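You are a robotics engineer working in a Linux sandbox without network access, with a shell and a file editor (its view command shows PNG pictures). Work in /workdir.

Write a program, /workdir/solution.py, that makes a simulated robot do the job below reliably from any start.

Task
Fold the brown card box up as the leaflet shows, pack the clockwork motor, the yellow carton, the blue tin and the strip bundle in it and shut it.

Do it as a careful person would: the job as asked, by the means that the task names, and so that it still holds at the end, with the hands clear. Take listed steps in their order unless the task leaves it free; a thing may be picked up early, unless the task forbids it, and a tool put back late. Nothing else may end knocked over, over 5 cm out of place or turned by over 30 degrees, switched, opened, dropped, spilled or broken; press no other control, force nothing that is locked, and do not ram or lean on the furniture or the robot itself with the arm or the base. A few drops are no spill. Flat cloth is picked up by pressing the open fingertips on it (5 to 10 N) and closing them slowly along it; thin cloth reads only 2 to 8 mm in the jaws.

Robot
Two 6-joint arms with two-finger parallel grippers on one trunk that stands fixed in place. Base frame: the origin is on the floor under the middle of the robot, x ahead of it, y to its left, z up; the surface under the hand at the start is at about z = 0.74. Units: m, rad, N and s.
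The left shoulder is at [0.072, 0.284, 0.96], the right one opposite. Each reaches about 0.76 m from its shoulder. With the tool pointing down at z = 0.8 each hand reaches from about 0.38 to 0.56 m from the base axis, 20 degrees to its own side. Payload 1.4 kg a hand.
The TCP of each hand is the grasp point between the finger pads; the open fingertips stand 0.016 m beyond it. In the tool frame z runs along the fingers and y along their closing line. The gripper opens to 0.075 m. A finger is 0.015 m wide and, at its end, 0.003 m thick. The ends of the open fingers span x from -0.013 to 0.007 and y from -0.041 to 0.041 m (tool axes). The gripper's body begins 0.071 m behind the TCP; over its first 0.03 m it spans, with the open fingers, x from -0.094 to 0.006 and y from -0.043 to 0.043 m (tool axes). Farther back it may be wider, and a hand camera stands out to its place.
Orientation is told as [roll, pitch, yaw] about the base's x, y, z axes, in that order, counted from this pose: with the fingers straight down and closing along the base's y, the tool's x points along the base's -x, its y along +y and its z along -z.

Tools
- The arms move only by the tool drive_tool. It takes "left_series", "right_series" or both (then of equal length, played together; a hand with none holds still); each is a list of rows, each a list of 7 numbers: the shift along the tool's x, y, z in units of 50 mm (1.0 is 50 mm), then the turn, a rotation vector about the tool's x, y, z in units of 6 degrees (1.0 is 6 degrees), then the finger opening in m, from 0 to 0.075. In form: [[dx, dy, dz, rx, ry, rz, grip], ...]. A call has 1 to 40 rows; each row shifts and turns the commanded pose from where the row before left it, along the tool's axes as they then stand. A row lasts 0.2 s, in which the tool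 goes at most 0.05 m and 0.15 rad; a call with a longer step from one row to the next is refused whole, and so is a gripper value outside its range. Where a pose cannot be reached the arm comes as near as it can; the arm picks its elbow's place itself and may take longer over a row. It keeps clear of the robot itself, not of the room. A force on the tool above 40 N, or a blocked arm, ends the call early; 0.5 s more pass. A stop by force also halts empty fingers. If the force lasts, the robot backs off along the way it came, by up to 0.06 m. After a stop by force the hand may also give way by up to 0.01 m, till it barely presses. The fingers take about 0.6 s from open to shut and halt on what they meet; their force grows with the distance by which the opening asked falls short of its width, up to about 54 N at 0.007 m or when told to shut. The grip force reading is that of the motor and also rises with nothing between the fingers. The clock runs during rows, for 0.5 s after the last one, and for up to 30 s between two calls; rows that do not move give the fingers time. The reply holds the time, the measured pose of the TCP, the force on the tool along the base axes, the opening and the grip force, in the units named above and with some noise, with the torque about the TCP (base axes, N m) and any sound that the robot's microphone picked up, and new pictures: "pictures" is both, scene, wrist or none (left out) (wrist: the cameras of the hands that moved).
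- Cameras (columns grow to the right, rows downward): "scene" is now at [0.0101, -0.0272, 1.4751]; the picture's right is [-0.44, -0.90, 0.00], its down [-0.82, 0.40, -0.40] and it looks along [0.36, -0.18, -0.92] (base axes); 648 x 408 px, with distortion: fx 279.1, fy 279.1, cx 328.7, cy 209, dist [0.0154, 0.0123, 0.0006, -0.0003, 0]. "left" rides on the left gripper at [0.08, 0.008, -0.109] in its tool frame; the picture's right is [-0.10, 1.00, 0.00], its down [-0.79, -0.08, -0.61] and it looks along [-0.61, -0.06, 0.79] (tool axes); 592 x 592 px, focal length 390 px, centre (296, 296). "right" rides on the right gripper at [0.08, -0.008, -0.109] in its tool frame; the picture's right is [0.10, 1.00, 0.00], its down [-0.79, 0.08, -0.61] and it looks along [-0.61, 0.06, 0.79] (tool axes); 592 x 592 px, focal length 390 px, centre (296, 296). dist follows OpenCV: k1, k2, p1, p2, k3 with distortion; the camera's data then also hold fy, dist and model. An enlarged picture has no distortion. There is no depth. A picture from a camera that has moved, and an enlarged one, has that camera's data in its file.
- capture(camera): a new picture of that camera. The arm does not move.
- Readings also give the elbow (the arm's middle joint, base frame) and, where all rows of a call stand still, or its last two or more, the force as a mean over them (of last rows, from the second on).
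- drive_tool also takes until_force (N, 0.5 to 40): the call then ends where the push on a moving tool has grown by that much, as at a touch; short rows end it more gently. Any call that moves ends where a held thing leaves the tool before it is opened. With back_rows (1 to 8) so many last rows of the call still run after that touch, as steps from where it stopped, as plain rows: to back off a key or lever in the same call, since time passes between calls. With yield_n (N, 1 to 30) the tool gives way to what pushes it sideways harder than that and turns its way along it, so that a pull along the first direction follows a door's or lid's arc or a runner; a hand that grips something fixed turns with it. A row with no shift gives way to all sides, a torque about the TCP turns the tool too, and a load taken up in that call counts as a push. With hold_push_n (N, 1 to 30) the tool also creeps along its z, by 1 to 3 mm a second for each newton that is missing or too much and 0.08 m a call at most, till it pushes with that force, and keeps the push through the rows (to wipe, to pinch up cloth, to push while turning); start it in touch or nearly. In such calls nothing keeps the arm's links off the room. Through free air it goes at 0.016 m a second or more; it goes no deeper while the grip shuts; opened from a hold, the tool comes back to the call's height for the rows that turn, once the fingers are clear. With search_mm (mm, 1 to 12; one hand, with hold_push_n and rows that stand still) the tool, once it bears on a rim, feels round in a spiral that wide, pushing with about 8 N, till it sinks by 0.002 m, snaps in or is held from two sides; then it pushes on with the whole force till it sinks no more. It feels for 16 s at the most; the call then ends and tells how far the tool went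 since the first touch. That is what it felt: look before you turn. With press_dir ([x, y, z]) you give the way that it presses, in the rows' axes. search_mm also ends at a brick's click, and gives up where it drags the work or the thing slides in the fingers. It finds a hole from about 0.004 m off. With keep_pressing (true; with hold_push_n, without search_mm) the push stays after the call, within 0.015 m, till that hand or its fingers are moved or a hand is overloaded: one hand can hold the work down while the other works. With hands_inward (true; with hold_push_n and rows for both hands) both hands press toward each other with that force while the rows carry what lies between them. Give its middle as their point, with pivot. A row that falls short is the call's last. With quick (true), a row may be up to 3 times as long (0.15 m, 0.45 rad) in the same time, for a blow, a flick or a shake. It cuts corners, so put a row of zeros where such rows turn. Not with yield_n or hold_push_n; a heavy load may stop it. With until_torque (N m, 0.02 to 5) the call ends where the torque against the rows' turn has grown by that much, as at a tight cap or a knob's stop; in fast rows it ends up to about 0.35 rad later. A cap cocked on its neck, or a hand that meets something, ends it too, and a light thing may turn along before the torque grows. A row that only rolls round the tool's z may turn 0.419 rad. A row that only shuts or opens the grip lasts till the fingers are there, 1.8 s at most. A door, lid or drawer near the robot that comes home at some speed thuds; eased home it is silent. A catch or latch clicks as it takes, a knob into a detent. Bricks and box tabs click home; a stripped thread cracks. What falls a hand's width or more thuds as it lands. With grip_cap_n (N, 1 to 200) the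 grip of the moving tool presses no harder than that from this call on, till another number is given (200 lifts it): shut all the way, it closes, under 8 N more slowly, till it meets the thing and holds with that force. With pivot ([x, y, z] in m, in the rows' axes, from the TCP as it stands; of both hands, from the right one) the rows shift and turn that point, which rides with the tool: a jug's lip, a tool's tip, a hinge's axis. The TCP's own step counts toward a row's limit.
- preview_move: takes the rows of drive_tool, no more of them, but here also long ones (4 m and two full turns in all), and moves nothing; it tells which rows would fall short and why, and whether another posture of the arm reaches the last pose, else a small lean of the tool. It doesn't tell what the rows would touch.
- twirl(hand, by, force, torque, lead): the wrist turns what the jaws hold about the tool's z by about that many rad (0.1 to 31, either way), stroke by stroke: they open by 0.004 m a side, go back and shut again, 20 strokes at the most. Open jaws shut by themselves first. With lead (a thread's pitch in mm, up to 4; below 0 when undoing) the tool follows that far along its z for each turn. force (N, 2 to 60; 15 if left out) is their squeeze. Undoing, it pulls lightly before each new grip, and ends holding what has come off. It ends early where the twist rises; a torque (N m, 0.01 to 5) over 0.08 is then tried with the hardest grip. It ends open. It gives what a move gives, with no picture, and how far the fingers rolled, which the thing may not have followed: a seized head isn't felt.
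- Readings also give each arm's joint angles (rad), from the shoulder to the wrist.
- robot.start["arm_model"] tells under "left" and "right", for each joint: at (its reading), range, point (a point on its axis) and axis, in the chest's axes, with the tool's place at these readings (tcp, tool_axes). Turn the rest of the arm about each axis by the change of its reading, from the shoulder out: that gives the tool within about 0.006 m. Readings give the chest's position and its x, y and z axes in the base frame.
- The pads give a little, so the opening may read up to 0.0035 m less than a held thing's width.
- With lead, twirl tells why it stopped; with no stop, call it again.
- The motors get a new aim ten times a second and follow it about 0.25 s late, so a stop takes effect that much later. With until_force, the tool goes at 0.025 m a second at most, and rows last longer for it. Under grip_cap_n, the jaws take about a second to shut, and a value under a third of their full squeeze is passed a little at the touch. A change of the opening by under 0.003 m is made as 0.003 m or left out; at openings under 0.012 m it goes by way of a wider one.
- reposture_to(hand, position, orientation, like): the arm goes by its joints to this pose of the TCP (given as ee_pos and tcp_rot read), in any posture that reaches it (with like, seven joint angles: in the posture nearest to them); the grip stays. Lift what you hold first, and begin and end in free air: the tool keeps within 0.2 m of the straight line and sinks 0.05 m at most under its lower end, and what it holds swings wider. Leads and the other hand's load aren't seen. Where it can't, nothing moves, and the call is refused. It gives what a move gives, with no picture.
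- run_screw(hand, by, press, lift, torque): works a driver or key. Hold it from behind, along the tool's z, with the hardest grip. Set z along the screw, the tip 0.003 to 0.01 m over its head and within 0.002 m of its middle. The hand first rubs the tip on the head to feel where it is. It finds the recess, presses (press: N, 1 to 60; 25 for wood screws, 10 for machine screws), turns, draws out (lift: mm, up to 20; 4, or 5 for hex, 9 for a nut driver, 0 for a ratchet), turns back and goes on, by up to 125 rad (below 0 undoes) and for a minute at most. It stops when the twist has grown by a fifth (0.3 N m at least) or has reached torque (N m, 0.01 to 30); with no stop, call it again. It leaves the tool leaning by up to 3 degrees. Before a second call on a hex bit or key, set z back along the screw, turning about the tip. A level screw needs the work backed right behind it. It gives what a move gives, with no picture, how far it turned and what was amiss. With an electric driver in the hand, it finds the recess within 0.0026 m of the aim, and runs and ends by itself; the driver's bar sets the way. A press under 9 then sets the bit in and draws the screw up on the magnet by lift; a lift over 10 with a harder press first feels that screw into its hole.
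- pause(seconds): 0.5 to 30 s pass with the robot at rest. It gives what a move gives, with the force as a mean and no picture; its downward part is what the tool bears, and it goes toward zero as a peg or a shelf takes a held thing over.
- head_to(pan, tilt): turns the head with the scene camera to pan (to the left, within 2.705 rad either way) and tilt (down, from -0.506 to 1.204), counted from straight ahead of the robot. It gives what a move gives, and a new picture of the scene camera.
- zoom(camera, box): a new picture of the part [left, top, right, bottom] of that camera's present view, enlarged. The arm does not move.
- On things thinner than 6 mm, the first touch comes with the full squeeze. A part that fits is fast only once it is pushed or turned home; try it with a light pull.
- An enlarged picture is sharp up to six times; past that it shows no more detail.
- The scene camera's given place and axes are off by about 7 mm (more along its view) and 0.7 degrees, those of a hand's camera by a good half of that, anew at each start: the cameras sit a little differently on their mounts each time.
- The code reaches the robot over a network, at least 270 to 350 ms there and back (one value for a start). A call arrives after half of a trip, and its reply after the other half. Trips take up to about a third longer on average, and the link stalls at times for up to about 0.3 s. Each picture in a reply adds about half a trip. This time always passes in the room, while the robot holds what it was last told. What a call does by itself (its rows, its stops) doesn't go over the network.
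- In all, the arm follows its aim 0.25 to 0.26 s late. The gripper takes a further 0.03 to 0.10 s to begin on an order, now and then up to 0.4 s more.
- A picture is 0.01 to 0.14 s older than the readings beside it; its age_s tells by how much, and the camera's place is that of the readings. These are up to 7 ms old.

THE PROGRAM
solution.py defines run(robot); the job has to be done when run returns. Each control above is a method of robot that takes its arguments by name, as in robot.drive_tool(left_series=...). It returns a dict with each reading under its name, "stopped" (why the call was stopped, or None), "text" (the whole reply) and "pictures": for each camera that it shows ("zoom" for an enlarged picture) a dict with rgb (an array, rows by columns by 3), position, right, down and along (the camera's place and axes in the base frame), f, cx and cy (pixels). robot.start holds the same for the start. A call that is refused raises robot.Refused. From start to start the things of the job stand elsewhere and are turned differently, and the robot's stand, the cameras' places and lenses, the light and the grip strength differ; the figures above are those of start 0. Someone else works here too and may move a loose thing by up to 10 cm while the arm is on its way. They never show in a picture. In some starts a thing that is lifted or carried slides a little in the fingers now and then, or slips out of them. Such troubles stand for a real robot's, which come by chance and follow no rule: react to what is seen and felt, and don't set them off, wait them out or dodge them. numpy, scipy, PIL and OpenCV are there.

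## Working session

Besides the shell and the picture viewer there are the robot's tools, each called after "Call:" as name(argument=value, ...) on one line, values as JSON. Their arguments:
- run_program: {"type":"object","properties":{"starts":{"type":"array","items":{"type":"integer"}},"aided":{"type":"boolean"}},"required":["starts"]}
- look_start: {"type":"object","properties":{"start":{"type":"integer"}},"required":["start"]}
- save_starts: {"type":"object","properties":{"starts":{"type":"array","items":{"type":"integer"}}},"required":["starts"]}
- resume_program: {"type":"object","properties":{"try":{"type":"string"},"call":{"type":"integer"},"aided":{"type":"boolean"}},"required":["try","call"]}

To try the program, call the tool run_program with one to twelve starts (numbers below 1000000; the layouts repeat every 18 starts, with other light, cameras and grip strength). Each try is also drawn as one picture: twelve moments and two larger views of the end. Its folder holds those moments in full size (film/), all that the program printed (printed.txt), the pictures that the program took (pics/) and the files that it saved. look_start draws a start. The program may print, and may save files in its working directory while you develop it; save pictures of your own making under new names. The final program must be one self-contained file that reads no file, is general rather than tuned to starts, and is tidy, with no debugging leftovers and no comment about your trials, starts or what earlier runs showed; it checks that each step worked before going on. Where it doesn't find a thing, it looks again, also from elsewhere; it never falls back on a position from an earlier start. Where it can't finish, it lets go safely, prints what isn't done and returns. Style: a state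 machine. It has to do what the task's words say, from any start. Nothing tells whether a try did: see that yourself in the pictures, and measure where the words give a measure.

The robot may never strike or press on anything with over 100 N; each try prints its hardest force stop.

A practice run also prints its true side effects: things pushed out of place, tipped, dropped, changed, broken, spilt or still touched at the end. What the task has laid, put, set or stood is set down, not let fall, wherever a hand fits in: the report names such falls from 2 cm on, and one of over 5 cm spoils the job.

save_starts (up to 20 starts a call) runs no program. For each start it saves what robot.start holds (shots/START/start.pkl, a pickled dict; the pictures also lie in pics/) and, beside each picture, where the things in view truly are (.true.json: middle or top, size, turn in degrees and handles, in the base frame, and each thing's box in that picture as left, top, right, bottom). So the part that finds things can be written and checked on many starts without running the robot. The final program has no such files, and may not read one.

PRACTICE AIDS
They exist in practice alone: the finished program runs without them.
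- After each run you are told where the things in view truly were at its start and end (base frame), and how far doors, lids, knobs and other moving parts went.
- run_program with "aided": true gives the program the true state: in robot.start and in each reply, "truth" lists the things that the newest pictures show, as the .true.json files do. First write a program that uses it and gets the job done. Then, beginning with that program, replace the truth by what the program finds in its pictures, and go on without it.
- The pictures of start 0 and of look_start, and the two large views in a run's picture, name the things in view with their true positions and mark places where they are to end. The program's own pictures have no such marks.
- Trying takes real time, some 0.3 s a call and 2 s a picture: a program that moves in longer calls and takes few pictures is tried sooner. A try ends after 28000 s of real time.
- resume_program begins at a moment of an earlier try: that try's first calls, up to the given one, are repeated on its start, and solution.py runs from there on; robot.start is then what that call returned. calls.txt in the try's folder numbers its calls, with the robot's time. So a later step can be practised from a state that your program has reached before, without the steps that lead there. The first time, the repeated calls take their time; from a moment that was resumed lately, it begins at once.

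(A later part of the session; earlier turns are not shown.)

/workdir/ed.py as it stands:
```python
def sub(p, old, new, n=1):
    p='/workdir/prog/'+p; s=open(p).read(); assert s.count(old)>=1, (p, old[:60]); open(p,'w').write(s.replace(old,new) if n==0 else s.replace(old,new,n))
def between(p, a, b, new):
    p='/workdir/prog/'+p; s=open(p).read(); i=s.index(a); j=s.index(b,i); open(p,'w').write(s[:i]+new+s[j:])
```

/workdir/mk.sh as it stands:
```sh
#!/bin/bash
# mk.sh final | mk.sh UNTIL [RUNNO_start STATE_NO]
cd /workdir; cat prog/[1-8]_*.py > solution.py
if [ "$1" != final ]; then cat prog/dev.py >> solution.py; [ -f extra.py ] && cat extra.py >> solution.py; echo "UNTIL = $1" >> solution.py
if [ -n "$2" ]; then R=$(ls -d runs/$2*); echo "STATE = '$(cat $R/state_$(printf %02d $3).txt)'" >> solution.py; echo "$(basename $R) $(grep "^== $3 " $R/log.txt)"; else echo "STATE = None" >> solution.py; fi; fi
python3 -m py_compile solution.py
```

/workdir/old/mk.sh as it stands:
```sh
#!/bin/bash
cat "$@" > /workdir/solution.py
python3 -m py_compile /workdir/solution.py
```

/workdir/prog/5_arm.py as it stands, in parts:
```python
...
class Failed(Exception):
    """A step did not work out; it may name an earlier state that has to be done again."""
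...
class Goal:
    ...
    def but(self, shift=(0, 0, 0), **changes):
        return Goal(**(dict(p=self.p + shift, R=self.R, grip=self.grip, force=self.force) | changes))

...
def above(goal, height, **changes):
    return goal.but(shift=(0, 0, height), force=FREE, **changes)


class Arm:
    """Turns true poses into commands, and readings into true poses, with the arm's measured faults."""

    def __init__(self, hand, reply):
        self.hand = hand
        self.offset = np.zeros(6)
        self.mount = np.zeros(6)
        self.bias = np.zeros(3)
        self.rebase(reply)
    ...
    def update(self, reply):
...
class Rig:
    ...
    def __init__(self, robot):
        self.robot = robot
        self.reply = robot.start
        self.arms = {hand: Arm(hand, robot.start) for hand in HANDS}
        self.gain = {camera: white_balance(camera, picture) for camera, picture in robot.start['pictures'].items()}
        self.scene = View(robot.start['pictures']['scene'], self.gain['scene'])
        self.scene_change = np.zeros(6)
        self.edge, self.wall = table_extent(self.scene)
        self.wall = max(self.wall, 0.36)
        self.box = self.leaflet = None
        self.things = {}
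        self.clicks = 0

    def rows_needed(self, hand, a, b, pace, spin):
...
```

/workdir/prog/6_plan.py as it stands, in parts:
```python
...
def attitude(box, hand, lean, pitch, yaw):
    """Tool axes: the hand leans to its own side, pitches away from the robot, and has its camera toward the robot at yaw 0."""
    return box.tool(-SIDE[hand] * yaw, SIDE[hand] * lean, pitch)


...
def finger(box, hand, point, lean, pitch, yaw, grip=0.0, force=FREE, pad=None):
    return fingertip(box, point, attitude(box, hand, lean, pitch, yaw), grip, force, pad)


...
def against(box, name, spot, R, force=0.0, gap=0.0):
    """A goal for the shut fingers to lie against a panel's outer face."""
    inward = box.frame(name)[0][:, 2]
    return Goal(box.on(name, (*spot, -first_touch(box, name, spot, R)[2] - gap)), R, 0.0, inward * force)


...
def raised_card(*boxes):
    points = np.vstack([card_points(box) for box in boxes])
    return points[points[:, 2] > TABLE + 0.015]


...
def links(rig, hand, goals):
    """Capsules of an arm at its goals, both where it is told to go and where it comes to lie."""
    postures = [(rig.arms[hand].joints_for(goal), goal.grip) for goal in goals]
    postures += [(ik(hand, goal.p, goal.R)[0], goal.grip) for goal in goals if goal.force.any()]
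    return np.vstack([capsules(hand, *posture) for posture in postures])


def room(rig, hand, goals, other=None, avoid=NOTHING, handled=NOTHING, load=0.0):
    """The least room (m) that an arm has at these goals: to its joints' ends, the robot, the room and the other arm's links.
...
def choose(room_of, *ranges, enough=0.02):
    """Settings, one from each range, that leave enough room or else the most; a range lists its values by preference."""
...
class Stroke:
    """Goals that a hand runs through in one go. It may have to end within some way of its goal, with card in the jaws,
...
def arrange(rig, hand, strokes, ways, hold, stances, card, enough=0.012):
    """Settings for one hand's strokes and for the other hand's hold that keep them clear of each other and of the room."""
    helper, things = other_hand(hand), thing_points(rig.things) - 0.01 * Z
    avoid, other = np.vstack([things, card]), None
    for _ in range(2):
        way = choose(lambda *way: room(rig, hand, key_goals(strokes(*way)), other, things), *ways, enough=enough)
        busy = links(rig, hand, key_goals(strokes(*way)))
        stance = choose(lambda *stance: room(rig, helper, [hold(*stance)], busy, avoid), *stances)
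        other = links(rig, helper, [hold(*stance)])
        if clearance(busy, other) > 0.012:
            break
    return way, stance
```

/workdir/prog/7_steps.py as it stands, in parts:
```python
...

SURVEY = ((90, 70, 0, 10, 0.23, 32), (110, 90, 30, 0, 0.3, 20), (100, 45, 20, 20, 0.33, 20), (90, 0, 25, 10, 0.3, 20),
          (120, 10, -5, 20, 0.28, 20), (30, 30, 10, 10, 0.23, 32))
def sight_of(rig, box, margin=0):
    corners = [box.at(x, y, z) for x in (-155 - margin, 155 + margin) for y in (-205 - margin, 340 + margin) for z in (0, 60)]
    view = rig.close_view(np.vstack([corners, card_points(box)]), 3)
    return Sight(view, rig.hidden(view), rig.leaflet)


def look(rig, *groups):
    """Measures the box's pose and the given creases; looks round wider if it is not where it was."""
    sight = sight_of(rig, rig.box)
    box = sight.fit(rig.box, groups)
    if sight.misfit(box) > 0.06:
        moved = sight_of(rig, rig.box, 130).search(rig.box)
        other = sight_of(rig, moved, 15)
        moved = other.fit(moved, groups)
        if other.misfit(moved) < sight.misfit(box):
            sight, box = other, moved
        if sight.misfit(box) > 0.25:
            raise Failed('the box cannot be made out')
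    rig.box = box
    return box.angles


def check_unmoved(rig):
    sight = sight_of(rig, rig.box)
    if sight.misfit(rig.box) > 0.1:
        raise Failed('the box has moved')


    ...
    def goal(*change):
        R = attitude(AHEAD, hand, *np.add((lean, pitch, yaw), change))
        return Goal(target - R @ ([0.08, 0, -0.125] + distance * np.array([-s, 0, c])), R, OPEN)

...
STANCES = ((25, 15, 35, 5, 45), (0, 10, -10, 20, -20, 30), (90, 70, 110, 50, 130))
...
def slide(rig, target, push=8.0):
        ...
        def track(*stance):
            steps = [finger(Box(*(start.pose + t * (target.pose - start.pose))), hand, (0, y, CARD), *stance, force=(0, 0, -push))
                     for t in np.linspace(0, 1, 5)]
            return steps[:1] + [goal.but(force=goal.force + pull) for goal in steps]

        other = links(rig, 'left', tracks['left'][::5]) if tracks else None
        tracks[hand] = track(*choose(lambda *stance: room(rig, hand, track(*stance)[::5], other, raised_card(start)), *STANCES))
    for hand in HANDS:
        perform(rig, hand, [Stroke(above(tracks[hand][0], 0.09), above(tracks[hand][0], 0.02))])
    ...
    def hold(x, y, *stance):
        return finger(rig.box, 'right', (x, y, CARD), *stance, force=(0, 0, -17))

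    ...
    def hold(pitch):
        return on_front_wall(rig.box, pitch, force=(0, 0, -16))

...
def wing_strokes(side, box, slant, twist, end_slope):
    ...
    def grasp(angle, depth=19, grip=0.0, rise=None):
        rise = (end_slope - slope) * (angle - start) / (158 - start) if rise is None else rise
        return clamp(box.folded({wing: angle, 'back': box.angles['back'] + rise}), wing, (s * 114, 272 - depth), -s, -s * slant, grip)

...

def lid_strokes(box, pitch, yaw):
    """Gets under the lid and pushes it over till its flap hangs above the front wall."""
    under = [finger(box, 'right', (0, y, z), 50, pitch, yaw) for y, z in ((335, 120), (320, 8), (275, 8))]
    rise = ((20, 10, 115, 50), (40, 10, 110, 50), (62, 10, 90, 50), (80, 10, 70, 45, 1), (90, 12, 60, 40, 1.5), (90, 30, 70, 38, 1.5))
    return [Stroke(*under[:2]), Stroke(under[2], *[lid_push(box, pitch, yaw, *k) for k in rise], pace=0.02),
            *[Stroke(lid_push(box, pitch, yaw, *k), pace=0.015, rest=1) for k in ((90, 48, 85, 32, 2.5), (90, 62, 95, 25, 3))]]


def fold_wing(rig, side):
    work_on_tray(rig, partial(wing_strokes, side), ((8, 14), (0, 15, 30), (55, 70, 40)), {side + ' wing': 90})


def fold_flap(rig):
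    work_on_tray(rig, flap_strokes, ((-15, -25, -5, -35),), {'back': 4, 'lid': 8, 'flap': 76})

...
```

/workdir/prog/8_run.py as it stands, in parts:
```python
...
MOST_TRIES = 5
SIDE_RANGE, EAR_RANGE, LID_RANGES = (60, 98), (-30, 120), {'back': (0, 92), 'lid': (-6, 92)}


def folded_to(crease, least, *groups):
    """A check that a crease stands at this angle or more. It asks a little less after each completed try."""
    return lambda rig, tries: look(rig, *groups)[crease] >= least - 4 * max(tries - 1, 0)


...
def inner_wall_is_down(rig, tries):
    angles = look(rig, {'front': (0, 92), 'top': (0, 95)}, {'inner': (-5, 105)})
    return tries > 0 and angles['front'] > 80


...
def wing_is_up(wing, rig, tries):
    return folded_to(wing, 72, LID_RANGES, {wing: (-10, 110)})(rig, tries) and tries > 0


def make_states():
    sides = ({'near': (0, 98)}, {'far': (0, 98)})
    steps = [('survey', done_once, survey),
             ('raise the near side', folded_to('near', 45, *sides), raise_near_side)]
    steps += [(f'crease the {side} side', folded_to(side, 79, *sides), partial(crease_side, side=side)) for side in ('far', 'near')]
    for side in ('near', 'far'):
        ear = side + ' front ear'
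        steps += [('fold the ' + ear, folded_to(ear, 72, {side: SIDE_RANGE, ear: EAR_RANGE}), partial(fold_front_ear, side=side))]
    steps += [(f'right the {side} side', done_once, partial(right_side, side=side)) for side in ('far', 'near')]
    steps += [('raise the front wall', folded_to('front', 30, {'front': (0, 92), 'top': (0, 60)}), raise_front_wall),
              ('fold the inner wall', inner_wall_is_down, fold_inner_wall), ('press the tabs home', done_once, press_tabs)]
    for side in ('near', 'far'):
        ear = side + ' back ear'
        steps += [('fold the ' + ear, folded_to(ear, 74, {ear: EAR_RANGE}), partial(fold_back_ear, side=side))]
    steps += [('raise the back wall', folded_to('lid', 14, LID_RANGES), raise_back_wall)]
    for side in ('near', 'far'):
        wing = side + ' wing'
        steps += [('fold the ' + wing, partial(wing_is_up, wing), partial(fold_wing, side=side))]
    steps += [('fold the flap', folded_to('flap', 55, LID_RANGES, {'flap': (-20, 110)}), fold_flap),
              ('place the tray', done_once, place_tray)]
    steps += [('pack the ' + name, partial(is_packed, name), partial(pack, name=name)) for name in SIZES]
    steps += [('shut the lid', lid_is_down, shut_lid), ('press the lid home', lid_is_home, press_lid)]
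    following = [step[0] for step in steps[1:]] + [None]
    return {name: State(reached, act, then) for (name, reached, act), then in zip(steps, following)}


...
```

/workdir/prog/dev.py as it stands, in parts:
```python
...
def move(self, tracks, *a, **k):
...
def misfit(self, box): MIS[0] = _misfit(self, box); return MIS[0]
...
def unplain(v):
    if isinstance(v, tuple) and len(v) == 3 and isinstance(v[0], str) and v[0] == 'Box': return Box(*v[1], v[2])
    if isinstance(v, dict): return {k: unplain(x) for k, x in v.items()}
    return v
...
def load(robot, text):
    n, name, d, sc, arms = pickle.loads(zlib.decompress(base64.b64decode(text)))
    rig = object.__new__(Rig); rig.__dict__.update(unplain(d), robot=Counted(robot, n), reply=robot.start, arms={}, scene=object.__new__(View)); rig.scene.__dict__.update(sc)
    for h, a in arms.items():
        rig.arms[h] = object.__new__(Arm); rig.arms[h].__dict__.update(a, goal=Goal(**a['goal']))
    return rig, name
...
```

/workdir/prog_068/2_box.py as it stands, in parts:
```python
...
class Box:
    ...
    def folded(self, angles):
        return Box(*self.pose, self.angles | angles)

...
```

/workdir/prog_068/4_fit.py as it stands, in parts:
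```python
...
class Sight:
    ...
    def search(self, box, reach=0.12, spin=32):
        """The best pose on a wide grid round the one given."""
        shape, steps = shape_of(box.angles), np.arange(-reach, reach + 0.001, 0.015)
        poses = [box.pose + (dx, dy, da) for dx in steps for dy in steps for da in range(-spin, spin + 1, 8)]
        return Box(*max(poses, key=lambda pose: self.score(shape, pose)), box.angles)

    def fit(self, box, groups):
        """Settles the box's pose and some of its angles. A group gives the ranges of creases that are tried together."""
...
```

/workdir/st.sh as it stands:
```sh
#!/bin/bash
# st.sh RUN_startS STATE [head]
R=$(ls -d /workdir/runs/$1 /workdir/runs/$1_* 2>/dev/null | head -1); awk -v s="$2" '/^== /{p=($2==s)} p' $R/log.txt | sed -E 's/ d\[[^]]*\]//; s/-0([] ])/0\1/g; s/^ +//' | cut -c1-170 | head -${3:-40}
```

```bash
cd /workdir && head -16 /tmp/dry1/log.txt | cut -c1-150; grep -E '!pack' /tmp/dry*/log.txt | cut -c1-150; ./mk.sh 99 073_start33 14
```

```text
    ~ 1 l[-9 -329 291]e[2 -0 1]F[-0 0 -0]o75.0 
    s l -2 -1 1 -> 0 -0 -0
    ~ 3 r[378 370 290]e[1 -1 0]F[-0 0 -0]o75.0 
    s r -1 1 0 -> 0 -0 -0
== 1 raise the near side call 4 t8
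  room: edge 0.286 wall 0.59 leaflet [0.715, 0.18, 1.5] {'motor': [620.0, -383.0, -99.0], 'carton': [379.0, 463.0, 79.0], 'tin': [398.0, 375.0, 35.0],
   choose slide [25, 0, 90] 58 0.0s
   choose slide [25, 10, 90] 37 0.0s
    ~ 5 l[1 -41 93]e[1 -1 -2]F[0 -0 1]o8.0 
    . 6 l[-0 -40 25]e[-0 0 0]F[0 -0 -0]o8.0 
    ~ 7 r[2 195 90]e[1 0 -5]F[1 0 1]o8.0 
  !! {'rreach': -23} call 8
    . 8 r[0 196 26]e[-0 0 1]F[-0 -0 -0]o8.0 
    . 9 l[-2 -37 8]e[-2 3 3]F[-0 0 -9]o8.0 r[-2 195 9]e[-3 -0 4]F[-0 0 -9]o8.0 
    . 10 l[74 -45 6]e[-3 1 1]F[4 -0 -8]o8.0 r[186 161 9]e[-6 2 3]F[4 -1 -9]o8.0 
    . 11 l[79 -49 93]e[4 -4 -3]F[-0 0 1]o8.0 r[194 160 94]e[8 -1 -5]F[-0 0 1]o8.0 
/tmp/dry15/log.txt:  !pack right [ 297. -243.  -63.] None (0, 0, 0, 0) 42 40 220 room 1 14 1.2s
/tmp/dry3/log.txt:  !pack left [685. 217. 146.] None (180, -40, 0, 0) 40 34 0 room 23 1 0.9s
073_start33 == 14 fold the near wing call 338 t788
```

```bash
cd /workdir && python3 - <<'E'
from ed import *
sub('7_steps.py', '''            return steps[:1] + [goal.but(force=goal.force + pull) for goal in steps]

        other = links(rig, 'left', tracks['left'][::5]) if tracks else None
        tracks[hand] = track(*choose(lambda *stance: room(rig, hand, track(*stance)[::5], other, raised_card(start)), *STANCES))
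''', '''            return steps[:1] + [goal.but(force=goal.force + pull) for goal in steps]

        other = links(rig, 'left', tracks['left'][::5]) if tracks else None
        tracks[hand] = track(*choose(lambda *stance: room(rig, hand, with_approach(*track(*stance)[::5]), other, raised_card(start)), *STANCES))
''')
sub('5_arm.py', '''class Arm:''', '''def with_approach(*goals):
    return [*goals, *[above(goal, 0.09) for goal in goals]]


class Arm:''')
sub('6_plan.py', "room(rig, helper, [hold(*stance)], busy, avoid), *stances)", "min(room(rig, helper, [hold(*stance)], busy, avoid),\n                                            room(rig, helper, [above(hold(*stance), 0.09)]) + 0.015), *stances)")
E
./mk.sh 99 073_start33 14
```

```text
073_start33 == 14 fold the near wing call 338 t788
```

Call:
resume_program(try="073_start33", call=338, aided=true)

```text
start 33: the program ran to its end; ended at 1264 s after 225 calls; force stops 1, the hardest at 52 N; side effects: none; picture: runs/074_start33/film.png
truly, at the start (base frame, m): brown card box middle [0.453, 0.123, 0.741], turned 174.0 degrees; clockwork motor middle [0.454, -0.298, 0.751], turned 84.0 degrees; brown card box inside top [0.453, 0.121, 0.743], turned 174.0 degrees; yellow carton middle [0.294, 0.391, 0.751], turned 88.0 degrees; blue tin middle [0.412, 0.488, 0.751], turned 62.0 degrees; strip bundle middle [0.297, -0.243, 0.748], turned -63.0 degrees; brown card box right lid wing middle [0.324, -0.082, 0.741], turned to 0.0 degrees (shut 90.0, open 0.0); brown card box right back ear middle [0.324, 0.027, 0.741], turned to 0.0 degrees (shut 90.0, open 0.0); brown card box lid middle [0.432, -0.09, 0.741], turned to 0.0 degrees (shut 90.0, open 0.0); brown card box back wall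 middle [0.442, 0.014, 0.741], turned to -0.0 degrees (shut 90.0, open 0.0); brown card box right side middle [0.335, 0.134, 0.741], turned to 0.0 degrees (shut 90.0, open 0.0); brown card box right front ear middle [0.345, 0.241, 0.741], turned to -0.0 degrees (shut 90.0, open 0.0); brown card box lid flap middle [0.422, -0.189, 0.741], turned to 0.0 degrees (shut 90.0, open 0.0); brown card box front wall middle [0.464, 0.231, 0.741], turned to -0.0 degrees (shut 90.0, open 0.0); brown card box wall top middle [0.467, 0.262, 0.741], turned to -0.0 degrees (shut 90.0, open 0.0); brown card box left lid wing middle [0.539, -0.104, 0.741], turned to 0.0 degrees (shut 90.0, open 0.0)
truly, at the end (base frame, m): brown card box middle [0.444, 0.035, 0.741], turned 170.0 degrees; clockwork motor middle [0.404, -0.002, 0.754], turned 171.0 degrees; brown card box inside top [0.444, 0.034, 0.743], turned 170.0 degrees; yellow carton middle [0.478, -0.017, 0.754], turned -19.0 degrees; blue tin middle [0.481, 0.055, 0.754], turned 44.0 degrees; strip bundle middle [0.41, 0.068, 0.751], turned -49.0 degrees; brown card box lid flap middle [0.399, -0.232, 0.855], turned to 22.6 degrees (shut 90.0, open 0.0); brown card box wall top middle [0.457, 0.113, 0.797], turned to 83.9 degrees (shut 90.0, open 0.0); brown card box right lid wing middle [0.328, -0.136, 0.809], turned to 92.5 degrees (shut 90.0, open 0.0); brown card box lid middle [0.411, -0.16, 0.79], turned to 34.1 degrees (shut 90.0, open 0.0); brown card box front wall middle [0.458, 0.116, 0.769], turned to 89.5 degrees (shut 90.0, open 0.0); brown card box left lid wing middle [0.498, -0.164, 0.809], turned to 91.1 degrees (shut 90.0, open 0.0); brown card box inner wall middle [0.457, 0.109, 0.77], turned to 95.3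 degrees (shut 90.0, open 0.0); brown card box right side middle [0.354, 0.051, 0.769], turned to 88.9 degrees (shut 90.0, open 0.0)
truly, parts that move: brown card box right lid wing turns from 90 (shut) to 0 (open) degrees: 0 at the start, 0 to 154.6 on the way, 92.5 at the end; brown card box right back ear turns from 90 (shut) to 0 (open) degrees: 0 at the start, -36.7 to 143.5 on the way, 82.3 at the end; brown card box lid turns from 90 (shut) to 0 (open) degrees: 0 at the start, -0.5 to 76.1 on the way, 34.1 at the end; brown card box back wall turns from 90 (shut) to 0 (open) degrees: -0 at the start, -0 to 38.4 on the way, 2.6 at the end; brown card box right side turns from 90 (shut) to 0 (open) degrees: 0 at the start, 0 to 149.2 on the way, 88.9 at the end; brown card box right front ear turns from 90 (shut) to 0 (open) degrees: -0 at the start, -36.7 to 152.9 on the way, 89.6 at the end; brown card box lid flap turns from 90 (shut) to 0 (open) degrees: 0 at the start, -13.1 to 135.6 on the way, 22.6 at the end; brown card box front wall turns from 90 (shut) to 0 (open) degrees: -0 at the start, -0 to 90.5 on the way, 89.5 at the end
shut the lid: a wing does not go into the tray
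fold the far wing: the box has moved
fold the far wing: the box has moved
fold the far wing: the box has moved
fold the far wing: the box has moved
Not done: fold the far wing, fold the flap, place the tray, pack the clockwork motor, pack the yellow carton, pack the blue tin, pack the strip bundle, shut the lid, press the lid home.
```

```bash
cd /workdir && sed -E 's/-0([] ])/0\1/g; s/^ +//' runs/074_start33/log.txt | grep -E 'WG|FL[-0-9]|^==|look' | cut -c1-130 | head -24; ./st.sh 074_start33 22 64 | grep -vE '^(~|s |choose)' | cut -c1-140
```

```text
== 14 fold the near wing call 338 t0
look 339 [428. 133. 168.] BW24 LID18 NWG3 m0 | 0 -4 0 
look 346 [427. 130. 168.]  m0 | 0 -4 1 
. 349 r[106 202 117]e[-2 -3 0]F[3 5 5]o2.1 | -1 -4 1 LID24 NWG30
. 351 r[73 191 128]e[8 6 -7]F[0 -1 3]o3.6 | -2 -4 1 LID19 NWG143 FL-10
. 352 r[86 237 153]e[-1 -1 -1]F[0 1 1]o40.0 | -2 -4 1 NWG85 FL1
look 358 [429. 128. 168.] BW24 LID18 NWG84 m1 | 0 -5 0 NWG85
== 15 fold the far wing call 358 t842
look 359 [429. 130. 168.] BW24 LID18 FWG-2 m0 | 0 -4 0 
look 366 [428. 126. 168.]  m1 | 0 -5 1 
. 369 r[-112 221 101]e[-1 2 0]F[0 0 0]o2.1 | 0 -5 1 LID21 FWG-2
. 371 r[-65 185 136]e[-1 0 0]F[0 0 0]o2.1 | -3 -3 3 LID30 FWG153 FL-12
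. 372 r[-85 239 148]e[1 -1 -3]F[0 1 1]o40.0 | -1 -3 2 LID21 FWG91 FL-1
look 378 [430. 126. 170.] BW16 LID30 FWG92 m0 | 0 -1 -1 
== 16 fold the flap call 378 t896
look 379 [430. 126. 171.] BW16 LID30 FL2 m0 | 0 -2 -1 FL-1
look 386 [430. 122. 171.]  m1 | 1 -4 -1 
. 389 r[3 259 146]e[0 -1 0]F[0 1 1]o2.1 | 1 -4 -1 FL6
. 390 r[8 265 26]e[5 -4 -1]F[-2 1 0]o2.1 | 1 -4 -1 LID4 FL131
. 391 r[2 278 132]e[-1 1 -5]F[1 0 2]o49.7 | 1 -4 -1 LID10 FL75
look 397 [430. 122. 171.] BW2 LID12 FL108 m1 | 0 -4 -1 FL75
== 17 place the tray call 397 t937
look 398 [430. 122. 171.]  m1 | 0 -4 -1 
look 408 [432.  32. 171.]  m4 | 0 -5 -1 
== 22 shut the lid call 481 t1103
look 482 [440.  28. 171.] BW6 LID10 m1 | 0 -6 0 LID11
. 484 l[-6 -104 14]e[-1 0 1]F[0 0 0] | 0 -6 0 
. 486 l[-3 -89 3]e[0 -3 2]F[-1 1 -13] | 0 -6 0 
. 488 r[-6 321 10]e[-1 1 1]F[0 0 0] | 0 -6 0 
. 489 r[-7 85 117]e[-7 36 -2]F[-1 -13 -8] | -1 -9 1 FBE91 NBE86 BW37 LID76
. 490 r[-11 82 117]e[-11 62 1]F[-2 -17 -13] | -2 -10 2 NWG83
. 491 r[-12 80 118]e[-12 81 14]F[-2 -18 -17] | -3 -11 2 BW38
!FAIL shut the lid a wing does not go into the tray
. 492 l[-2 -93 2]e[1 -1 0]F[0 0 0] r[-13 82 118]e[-2 2 0]F[0 0 0] | -3 -11 2 BW37
. 493 l[7 -133 61]e[1 2 -4]F[0 -1 1] | -3 -11 2 
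. 496 r[1 95 192]e[0 4 -3]F[0 0 1] | -2 -12 2 NBE83 BW25 LID62
look 499 [444.  36. 172.] BW5 LID38 NWG84 m0 | 1 -5 1 LID32 NWG83
. 501 l[13 -76 78]e[0 2 4]F[0 0 -1]o49.9 | 1 -5 1 
. 503 l[12 -76 25]e[0 2 3]F[0 0 -1]o49.9 | 1 -5 1 
. 504 l[14 -78 24]e[1 0 3]F[0 0 -1]o8.6 | 0 0 1 IW96
. 505 l[11 -77 25]e[-2 1 4]F[0 0 -17]o8.6 | 0 0 1 
look 506 [443.  32. 172.]  m0 | -1 -4 1 
. 508 r[88 212 106]e[-2 7 2]F[-1 -3 -4]o60.1 | -1 -4 0 LID36 FL136
. 509 r[92 210 106]e[2 5 2]F[-1 -3 -4]o2.1 | -2 -5 1 LID33 NWG87 FL77
. 511 r[67 192 118]e[2 -2 0]F[0 1 0]o2.1 | 3 -3 -3 LID40 NWG155 FL1
. 512 r[88 242 136]e[2 2 -2]F[0 0 1]o40.0 | 1 -3 -1 LID34 NWG92 FL23
. 515 l[13 -83 96]e[1 -1 -5]F[0 0 2]o34.6 | 1 -3 -1 WT84
look 520 [441.  28. 172.] BW13 LID14 NWG95 m17 | 0 -6 -2 LID34 NWG92
look 523 [441.  30. 172.] BW15 LID14 FWG92 m16 | -1 -5 -1 LID34 FWG91
!choose make_room:rJ6@3 [14, 0, 70] -8 0.2s
!choose make_room:lavoid@0 [0.43, 0.035, 155, 8, 0, 55] -65 1.0s
. 525 l[11 -77 77]e[-2 1 3]F[0 0 -1]o49.7 | -1 -5 -1 
!unmoved m16
!FAIL fold the far wing the box has moved
. 527 l[11 -78 76]e[0 -1 0]F[0 0 0]o69.7 r[43 480 289]e[0 0 0]F[0 0 0]o60.1 | -1 -5 -1 
. 528 l[28 -77 151]e[1 0 -4]F[0 0 1]o69.7 | -1 -5 -1 
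look 533 [441.  30. 172.] BW15 LID14 FWG92 m15 | -1 -5 -1 LID34 FWG91
!choose make_room:rJ6@3 [14, 0, 70] -8 0.2s
!choose make_room:lavoid@0 [0.43, 0.035, 155, 8, 0, 55] -65 1.0s
. 535 l[12 -76 77]e[-1 3 3]F[0 0 -1]o51.5 | -1 -5 -1 
!unmoved m16
```

```bash
cd /workdir && python3 - <<'E'
from ed import *
sub('7_steps.py', "wing, (s * 114, 272 - depth), -s,", "wing, (s * 121, 270 - depth), -s,")
between('7_steps.py', "def lid_strokes(", "def fold_wing(", '''def lid_strokes(box, pitch, yaw):
    """Gets under the lid, stands the back wall up so that the wings clear the ears, and pushes the lid over till its flap
    hangs above the front wall."""
    def wall(back, force):
        return against(box.folded({'back': back}), 'back', (0, 126), attitude(box, 'right', 50, pitch, yaw), force)

    push = partial(lid_push, box, pitch, yaw, )
    under = [finger(box, 'right', (0, y, z), 50, pitch, yaw) for y, z in ((335, 120), (320, 8), (275, 8))]
    lift = [push(*k, 50) for k in ((20, 10, 115), (35, 25, 110), (40, 35, 80), (40, 35, 25))]
    return [Stroke(*under[:2]), Stroke(under[2], *lift, wall(55, 0.5), wall(72, 1), wall(90, 2.5), pace=0.02, rest=15),
            Stroke(*[push(90, *k) for k in ((28, 14, 45, 2), (44, 28, 38, 2.5), (54, 55, 32, 2.5), (62, 95, 25, 3))], pace=0.012, rest=1)]


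'''.replace("yaw, )", "yaw)"))
sub('8_run.py', "folded_to(wing, 72, LID_RANGES,", "folded_to(wing, 87, LID_RANGES,")
between('7_steps.py', "def look(rig, *groups):", "def check_unmoved", '''def loose_creases(box):
    """The creases that can still move, in groups that are measured together, with their ranges."""
    groups = [LID_RANGES, {'flap': FLAP_RANGE}]
    for side in ('near', 'far'):
        groups += [{side + ' wing': WING_RANGE}, {side + ' back ear': EAR_RANGE}]
        groups += [{side: (0, 98)}, {side + ' front ear': EAR_RANGE}] * int(box.angles['front'] < 80)
    return groups + [FRONT_RANGES, {'inner': INNER_RANGE}] * int(box.angles['front'] < 80)


def look(rig, *groups):
    """Measures the box's pose and the given creases. If that does not explain the picture, it looks round wider and at all creases."""
    sight = sight_of(rig, rig.box)
    box = sight.fit(rig.box, groups)
    if sight.misfit(box) > 0.06:
        moved = sight_of(rig, rig.box, 130).search(rig.box)
        other = sight_of(rig, moved, 15)
        moved = other.fit(moved, groups)
        if other.misfit(moved) < sight.misfit(box):
            sight, box = other, moved
    if sight.misfit(box) > 0.06:
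        box = min(box, sight.fit(box, loose_creases(box)), key=sight.misfit)
    if sight.misfit(box) > 0.25:
        raise Failed('the box cannot be made out')
    rig.box, rig.misfit = box, sight.misfit(box)
    return box.angles


''')
sub('7_steps.py', "if sight.misfit(rig.box) > 0.1:", "if sight.misfit(rig.box) > 0.1 + rig.misfit:")
sub('5_arm.py', "        self.clicks = 0\n", "        self.clicks = self.misfit = 0\n")
sub('8_run.py', "SIDE_RANGE, EAR_RANGE, LID_RANGES = (60, 98), (-30, 120), {'back': (0, 92), 'lid': (-6, 92)}\n", "")
sub('7_steps.py', "SURVEY = (", "SIDE_RANGE, EAR_RANGE, INNER_RANGE, WING_RANGE, FLAP_RANGE = (60, 98), (-30, 120), (-5, 105), (-10, 110), (-20, 100)\nFRONT_RANGES, LID_RANGES = {'front': (0, 92), 'top': (0, 95)}, {'back': (0, 92), 'lid': (-6, 92)}\nSURVEY = (")
sub('8_run.py', "look(rig, {'front': (0, 92), 'top': (0, 95)}, {'inner': (-5, 105)})", "look(rig, FRONT_RANGES, {'inner': INNER_RANGE})")
sub('8_run.py', "{wing: (-10, 110)}", "{wing: WING_RANGE}")
sub('8_run.py', "{'flap': (-20, 110)}", "{'flap': FLAP_RANGE}")
sub('dev.py', "rig = object.__new__(Rig); rig.__dict__.update(unplain(d), robot", "rig = object.__new__(Rig); rig.misfit = 0; rig.__dict__.update(unplain(d), robot")
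E
cat > extra.py <<'E'
_play = play
def play(rig, hand, strokes):
    for s in strokes:
        if len(s.goals) in (4, 8) and s.pace in (0.02, 0.012) and hand == 'right' and sys._getframe(2).f_code.co_name == 'shut_lid':
            for g in s.goals[:-1]: rig.move({hand: [g]}, pace=s.pace)
            s = Stroke(s.goals[-1], pace=s.pace, rest=s.rest)
        _play(rig, hand, [s])
E
./mk.sh 99 073_start33 14
```

```text
073_start33 == 14 fold the near wing call 338 t788
```

Call:
resume_program(try="073_start33", call=338, aided=true)

```text
start 33: the program ran to its end; ended at 1297 s after 236 calls; force stops 0; side effects: none; picture: runs/075_start33/film.png
truly, at the start (base frame, m): brown card box middle [0.453, 0.123, 0.741], turned 174.0 degrees; clockwork motor middle [0.454, -0.298, 0.751], turned 84.0 degrees; brown card box inside top [0.453, 0.121, 0.743], turned 174.0 degrees; yellow carton middle [0.294, 0.391, 0.751], turned 88.0 degrees; blue tin middle [0.412, 0.488, 0.751], turned 62.0 degrees; strip bundle middle [0.297, -0.243, 0.748], turned -63.0 degrees; brown card box right lid wing middle [0.324, -0.082, 0.741], turned to 0.0 degrees (shut 90.0, open 0.0); brown card box right back ear middle [0.324, 0.027, 0.741], turned to 0.0 degrees (shut 90.0, open 0.0); brown card box lid middle [0.432, -0.09, 0.741], turned to 0.0 degrees (shut 90.0, open 0.0); brown card box back wall middle [0.442, 0.014, 0.741], turned to -0.0 degrees (shut 90.0, open 0.0); brown card box right side middle [0.335, 0.134, 0.741], turned to 0.0 degrees (shut 90.0, open 0.0); brown card box right front ear middle [0.345, 0.241, 0.741], turned to -0.0 degrees (shut 90.0, open 0.0); brown card box lid flap middle [0.422, -0.189, 0.741], turned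 to 0.0 degrees (shut 90.0, open 0.0); brown card box front wall middle [0.464, 0.231, 0.741], turned to -0.0 degrees (shut 90.0, open 0.0); brown card box wall top middle [0.467, 0.262, 0.741], turned to -0.0 degrees (shut 90.0, open 0.0); brown card box left lid wing middle [0.539, -0.104, 0.741], turned to 0.0 degrees (shut 90.0, open 0.0)
truly, at the end (base frame, m): brown card box middle [0.434, 0.044, 0.741], turned 170.0 degrees; blue tin middle [0.471, 0.067, 0.754], turned -137.0 degrees; brown card box wall top middle [0.448, 0.121, 0.797], turned to 83.5 degrees (shut 90.0, open 0.0); brown card box front wall middle [0.449, 0.124, 0.769], turned to 89.5 degrees (shut 90.0, open 0.0); brown card box inner wall middle [0.448, 0.117, 0.77], turned to 95.7 degrees (shut 90.0, open 0.0); brown card box lid flap middle [0.447, 0.113, 0.767], turned to 85.3 degrees (shut 90.0, open 0.0); brown card box right side middle [0.344, 0.06, 0.769], turned to 89.7 degrees (shut 90.0, open 0.0); brown card box right lid wing middle [0.348, 0.055, 0.772], turned to 90.9 degrees (shut 90.0, open 0.0); brown card box lid middle [0.433, 0.037, 0.793], turned to 94.5 degrees (shut 90.0, open 0.0)
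truly, parts that move: brown card box right lid wing turns from 90 (shut) to 0 (open) degrees: 0 at the start, 0 to 152.7 on the way, 90.9 at the end; brown card box right back ear turns from 90 (shut) to 0 (open) degrees: 0 at the start, 0 to 93.4 on the way, 90.1 at the end; brown card box lid turns from 90 (shut) to 0 (open) degrees: 0 at the start, 0 to 94.5 on the way, 94.5 at the end; brown card box back wall turns from 90 (shut) to 0 (open) degrees: -0 at the start, -0 to 90.6 on the way, 87.9 at the end; brown card box right side turns from 90 (shut) to 0 (open) degrees: 0 at the start, 0 to 89.7 on the way, 89.7 at the end; brown card box right front ear turns from 90 (shut) to 0 (open) degrees: -0 at the start, -0 to 89.9 on the way, 89.6 at the end; brown card box lid flap turns from 90 (shut) to 0 (open) degrees: 0 at the start, -16.5 to 132.5 on the way, 85.3 at the end; brown card box front wall turns from 90 (shut) to 0 (open) degrees: -0 at the start, -0 to 90.4 on the way, 89.5 at the end
shut the lid: the flap does not go in
The box is folded, packed and shut.
```

```bash
cd /workdir && sed -E 's/-0([] ])/0\1/g; s/^ +//' runs/075_start33/log.txt | grep -E 'WG|FL[-0-9]|^==' | cut -c1-130 | head -16; ./st.sh 075_start33 22 64 | grep -vE '^(~|s |choose)' | cut -c1-140;  ./st.sh 075_start33 23 64 | grep -vE '^(~|s |choose)' | cut -c1-140
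```

```text
== 14 fold the near wing call 338 t0
look 339 [428. 133. 168.] BW24 LID18 NWG3 m0 | 0 -4 0 BW20
. 349 r[113 194 123]e[-1 -2 -1]F[1 3 3]o2.1 | -1 -4 1 LID28 NWG30
. 351 r[62 144 154]e[4 0 -2]F[0 0 1]o2.1 | -1 -4 1/1 NBE86 NWG153 FL-16
. 352 r[86 232 157]e[0 0 0]F[0 0 0]o39.8 | -1 -4 1 NBE82 LID20 NWG91 FL-1
look 358 [428. 129. 169.] BW24 LID18 NWG91 m0 | 0 -4 0 NWG91
== 15 fold the far wing call 358 t842
look 359 [428. 129. 169.] BW24 LID18 FWG-2 m0 | 0 -4 0 
. 369 r[-118 218 101]e[0 1 0]F[0 0 0]o2.1 | -1 -4 0 FWG-2
. 371 r[-58 182 135]e[0 0 0]F[0 0 0]o2.1 | -3 -5 2 LID30 FWG154 FL-9
. 372 r[-87 232 153]e[-1 -1 -3]F[0 1 1]o40.0 | -2 -3 1 LID21 FWG92 FL-2
look 378 [428. 124. 169.] BW28 LID16 FWG97 m0 | 0 -4 0 LID21
== 16 fold the flap call 378 t896
look 379 [427. 124. 169.] BW28 LID16 FL2 m0 | 0 -4 0 LID21 FL-2
. 389 r[1 257 156]e[-2 -2 2]F[0 0 0]o2.1 | 0 -7 1 FL1
. 390 r[6 260 26]e[3 -9 -1]F[-1 2 -1]o2.1 | 1 -6 1 LID3 FL132
== 22 shut the lid call 481 t1108
look 482 [430.  33. 170.] BW2 LID12 m0 | 0 -4 0 LID9
. 484 l[-6 -105 15]e[-1 -1 2]F[0 1 -1] | 0 -4 0 
. 486 l[-3 -89 3]e[0 -4 2]F[-1 2 -13] | 0 -4 0 
. 488 r[-6 320 10]e[-1 0 1]F[0 0 0] | 0 -4 0 
. 489 r[-4 274 8]e[1 -1 -1]F[0 1 1] | 0 -4 0 
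. 490 r[0 245 58]e[0 2 -2]F[0 0 0] | 0 -5 0 BW14 LID17
. 491 r[2 189 121]e[2 3 -5]F[0 0 1] | 0 -5 0 BW28 LID30
. 492 r[0 152 113]e[0 3 0]F[0 -2 -1] | 0 -5 0 BW36 LID35
. 493 r[-4 137 63]e[-4 3 3]F[0 -2 -2] | 0 -7 0 BW34
. 494 r[-3 119 36]e[-3 7 1]F[0 -5 -2] | 0 -7 1 NBE85 BW41 LID27
. 495 r[-1 108 36]e[-1 9 -6]F[0 -4 0] | 0 -7 1 BW49 LID21
. 496 r[0 92 39]e[0 7 -7]F[0 -4 0] | 0 -7 1 FBE88 NBE88 BW69 LID16
. 497 r[5 89 53]e[5 12 -18]F[0 -2 2] | 3 -7 -1/3 BW72
. 498 r[7 79 59]e[7 15 -20]F[0 -2 2] | 2 -7 -1 BW88
. 499 r[7 71 67]e[7 33 -24]F[0 -6 -1] | 2 -8 -1 FBE90 NBE90 BW90 LID27
. 500 r[14 65 72]e[14 66 -32]F[0 -10 -2] | 7 -9 -3/3 FBE95 NBE93 LID37
. 501 l[-5 -110 63]e[0 -5 -6]F[0 1 1] | 3 -46 -3 WT85 NBE90 LID26
. 502 l[-5 -91 102]e[0 -1 -2]F[0 0 0] r[8 16 87]e[8 17 -17]F[0 -2 0] | 2 -55 -3 
. 503 l[-5 -56 95]e[0 6 6]F[0 1 -1] | 2 -55 -3 
. 504 l[-5 -56 83]e[-1 6 6]F[0 0 -1] r[8 11 86]e[8 19 -4]F[-1 -4 -5] | 2 -55 -3 LID29 FL80
. 505 l[-5 -65 74]e[0 4 5]F[0 1 -1] r[8 9 85]e[8 20 7]F[-2 -6 -9] | 2 -55 -3 LID33
. 506 l[-1 -121 93]e[4 -1 -8]F[0 -1 2] r[7 1 78]e[7 14 11]F[-2 -5 -10] | 2 -55 -3 LID53 FL49
. 507 l[-4 -91 103]e[1 -1 -1]F[0 0 0] r[7 7 85]e[7 8 -19]F[0 -1 2] | 2 -55 -3 LID38 FL61
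. 508 l[-7 -55 94]e[-1 2 5]F[0 2 -1] | 2 -55 -3 LID30 FL87
. 509 l[-7 -55 83]e[-1 3 6]F[0 1 -1] r[8 9 86]e[8 17 -5]F[-1 -4 -5] | 2 -55 -3 LID32 FL97
. 510 l[-7 -62 73]e[-2 2 4]F[0 1 -1] r[8 7 85]e[8 18 7]F[-2 -6 -9] | 2 -55 -3 LID36
. 511 l[-2 -121 92]e[3 -1 -9]F[0 0 2] r[7 -1 78]e[7 12 11]F[-2 -5 -10] | 2 -55 -3 LID54 FL46
. 512 l[-4 -90 100]e[0 0 -4]F[0 0 1] r[6 8 85]e[6 9 -19]F[1 0 2] | 2 -55 -3 LID37 FL61
. 513 l[-5 -53 93]e[1 0 4]F[-1 2 -1] | 2 -55 -3 LID29 FL90
. 514 l[-5 -52 83]e[1 2 6]F[0 2 -1] r[8 10 86]e[8 17 -4]F[-1 -4 -5] | 2 -55 -3 LID31 FL100
. 515 l[-5 -60 72]e[0 0 3]F[0 2 -1] r[8 7 85]e[8 18 7]F[-2 -6 -9] | 2 -55 -3 LID35
. 516 l[-1 -122 93]e[4 -2 -8]F[0 0 2] r[7 -1 78]e[7 12 11]F[-2 -5 -10] | 2 -55 -3 LID54 FL43
!FAIL shut the lid the flap does not go in
. 517 l[-1 -122 91]e[0 0 -2]F[0 0 1] r[7 0 79]e[0 1 1]F[0 0 0] | 2 -55 -3 LID52 FL61
. 518 l[9 -161 150]e[2 2 -5]F[0 -1 2] | 2 -55 -3 
. 521 r[19 23 148]e[2 2 -5]F[0 0 1] | 2 -55 -3 NBE88 BW70 LID34
look 524 [438.  84. 166.] BW50 LID24 m1 | 1 -3 0 LID27
!choose make_room:rplay@0 [12, 0] -35 0.3s
!choose make_room:lavoid@0 [0.43, 0.035, 170, 12, 0] -65 1.3s
. 526 l[12 -78 76]e[-1 0 2]F[0 0 -1]o49.9 | 1 -3 0 
. 528 l[10 -78 24]e[-3 0 3]F[0 0 -1]o49.9 | 1 -3 0 
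. 529 l[11 -79 23]e[-2 -1 2]F[0 0 -1]o8.6 | 1 -1 0 IW96
. 530 l[11 -34 24]e[-3 -6 2]F[0 1 -1]o8.6 | -5 41 4 
. 531 l[14 -81 97]e[1 -2 -4]F[0 0 2]o34.6 | -2 -7 1 
look 534 [432.  36. 170.]  m2 | -1 -7 0 
== 23 press the lid home call 565 t1270
look 566 [432.  39. 170.] BW92 LID90 m0 | 1 -4 1 LID92
. 568 r[3 -38 86]e[3 2 -6]F[0 0 1] | 1 -4 1 
. 569 r[5 -36 55]e[5 4 -4]F[0 0 -6] | 1 -4 1 LID94 FL85
. 570 r[-1 -39 152]e[-1 1 3]F[0 0 -1] | 1 -4 1 
look 574 [431.  39. 170.] BW92 LID86 m2 | 0 -4 1 LID94
```

```bash
cd /workdir && ls && wc -l prog/*.py && cat mk.sh && cat extra.py
```

```text
__pycache__
ck.py
dry.py
dry.sh
e2.py
ed.py
extra.py
fails.sh
last.sh
lib.py
mk.sh
mk2.sh
mont.py
old
pics
prog
prog_068
runs
shots
solution.py
src
st.sh
start0
sumlog.py
t1.py
t2.py
t3.py
   157 prog/1_kin.py
    97 prog/2_box.py
   264 prog/3_see.py
   115 prog/4_fit.py
   277 prog/5_arm.py
   273 prog/6_plan.py
   818 prog/7_steps.py
   103 prog/8_run.py
   152 prog/dev.py
  2256 total
#!/bin/bash
# mk.sh final | mk.sh UNTIL [RUNNO_start STATE_NO]
cd /workdir; cat prog/[1-8]_*.py > solution.py
if [ "$1" != final ]; then cat prog/dev.py >> solution.py; [ -f extra.py ] && cat extra.py >> solution.py; echo "UNTIL = $1" >> solution.py
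if [ -n "$2" ]; then R=$(ls -d runs/$2*); echo "STATE = '$(cat $R/state_$(printf %02d $3).txt)'" >> solution.py; echo "$(basename $R) $(grep "^== $3 " $R/log.txt)"; else echo "STATE = None" >> solution.py; fi; fi
python3 -m py_compile solution.py
_play = play
def play(rig, hand, strokes):
    for s in strokes:
        if len(s.goals) in (4, 8) and s.pace in (0.02, 0.012) and hand == 'right' and sys._getframe(2).f_code.co_name == 'shut_lid':
            for g in s.goals[:-1]: rig.move({hand: [g]}, pace=s.pace)
            s = Stroke(s.goals[-1], pace=s.pace, rest=s.rest)
        _play(rig, hand, [s])
```

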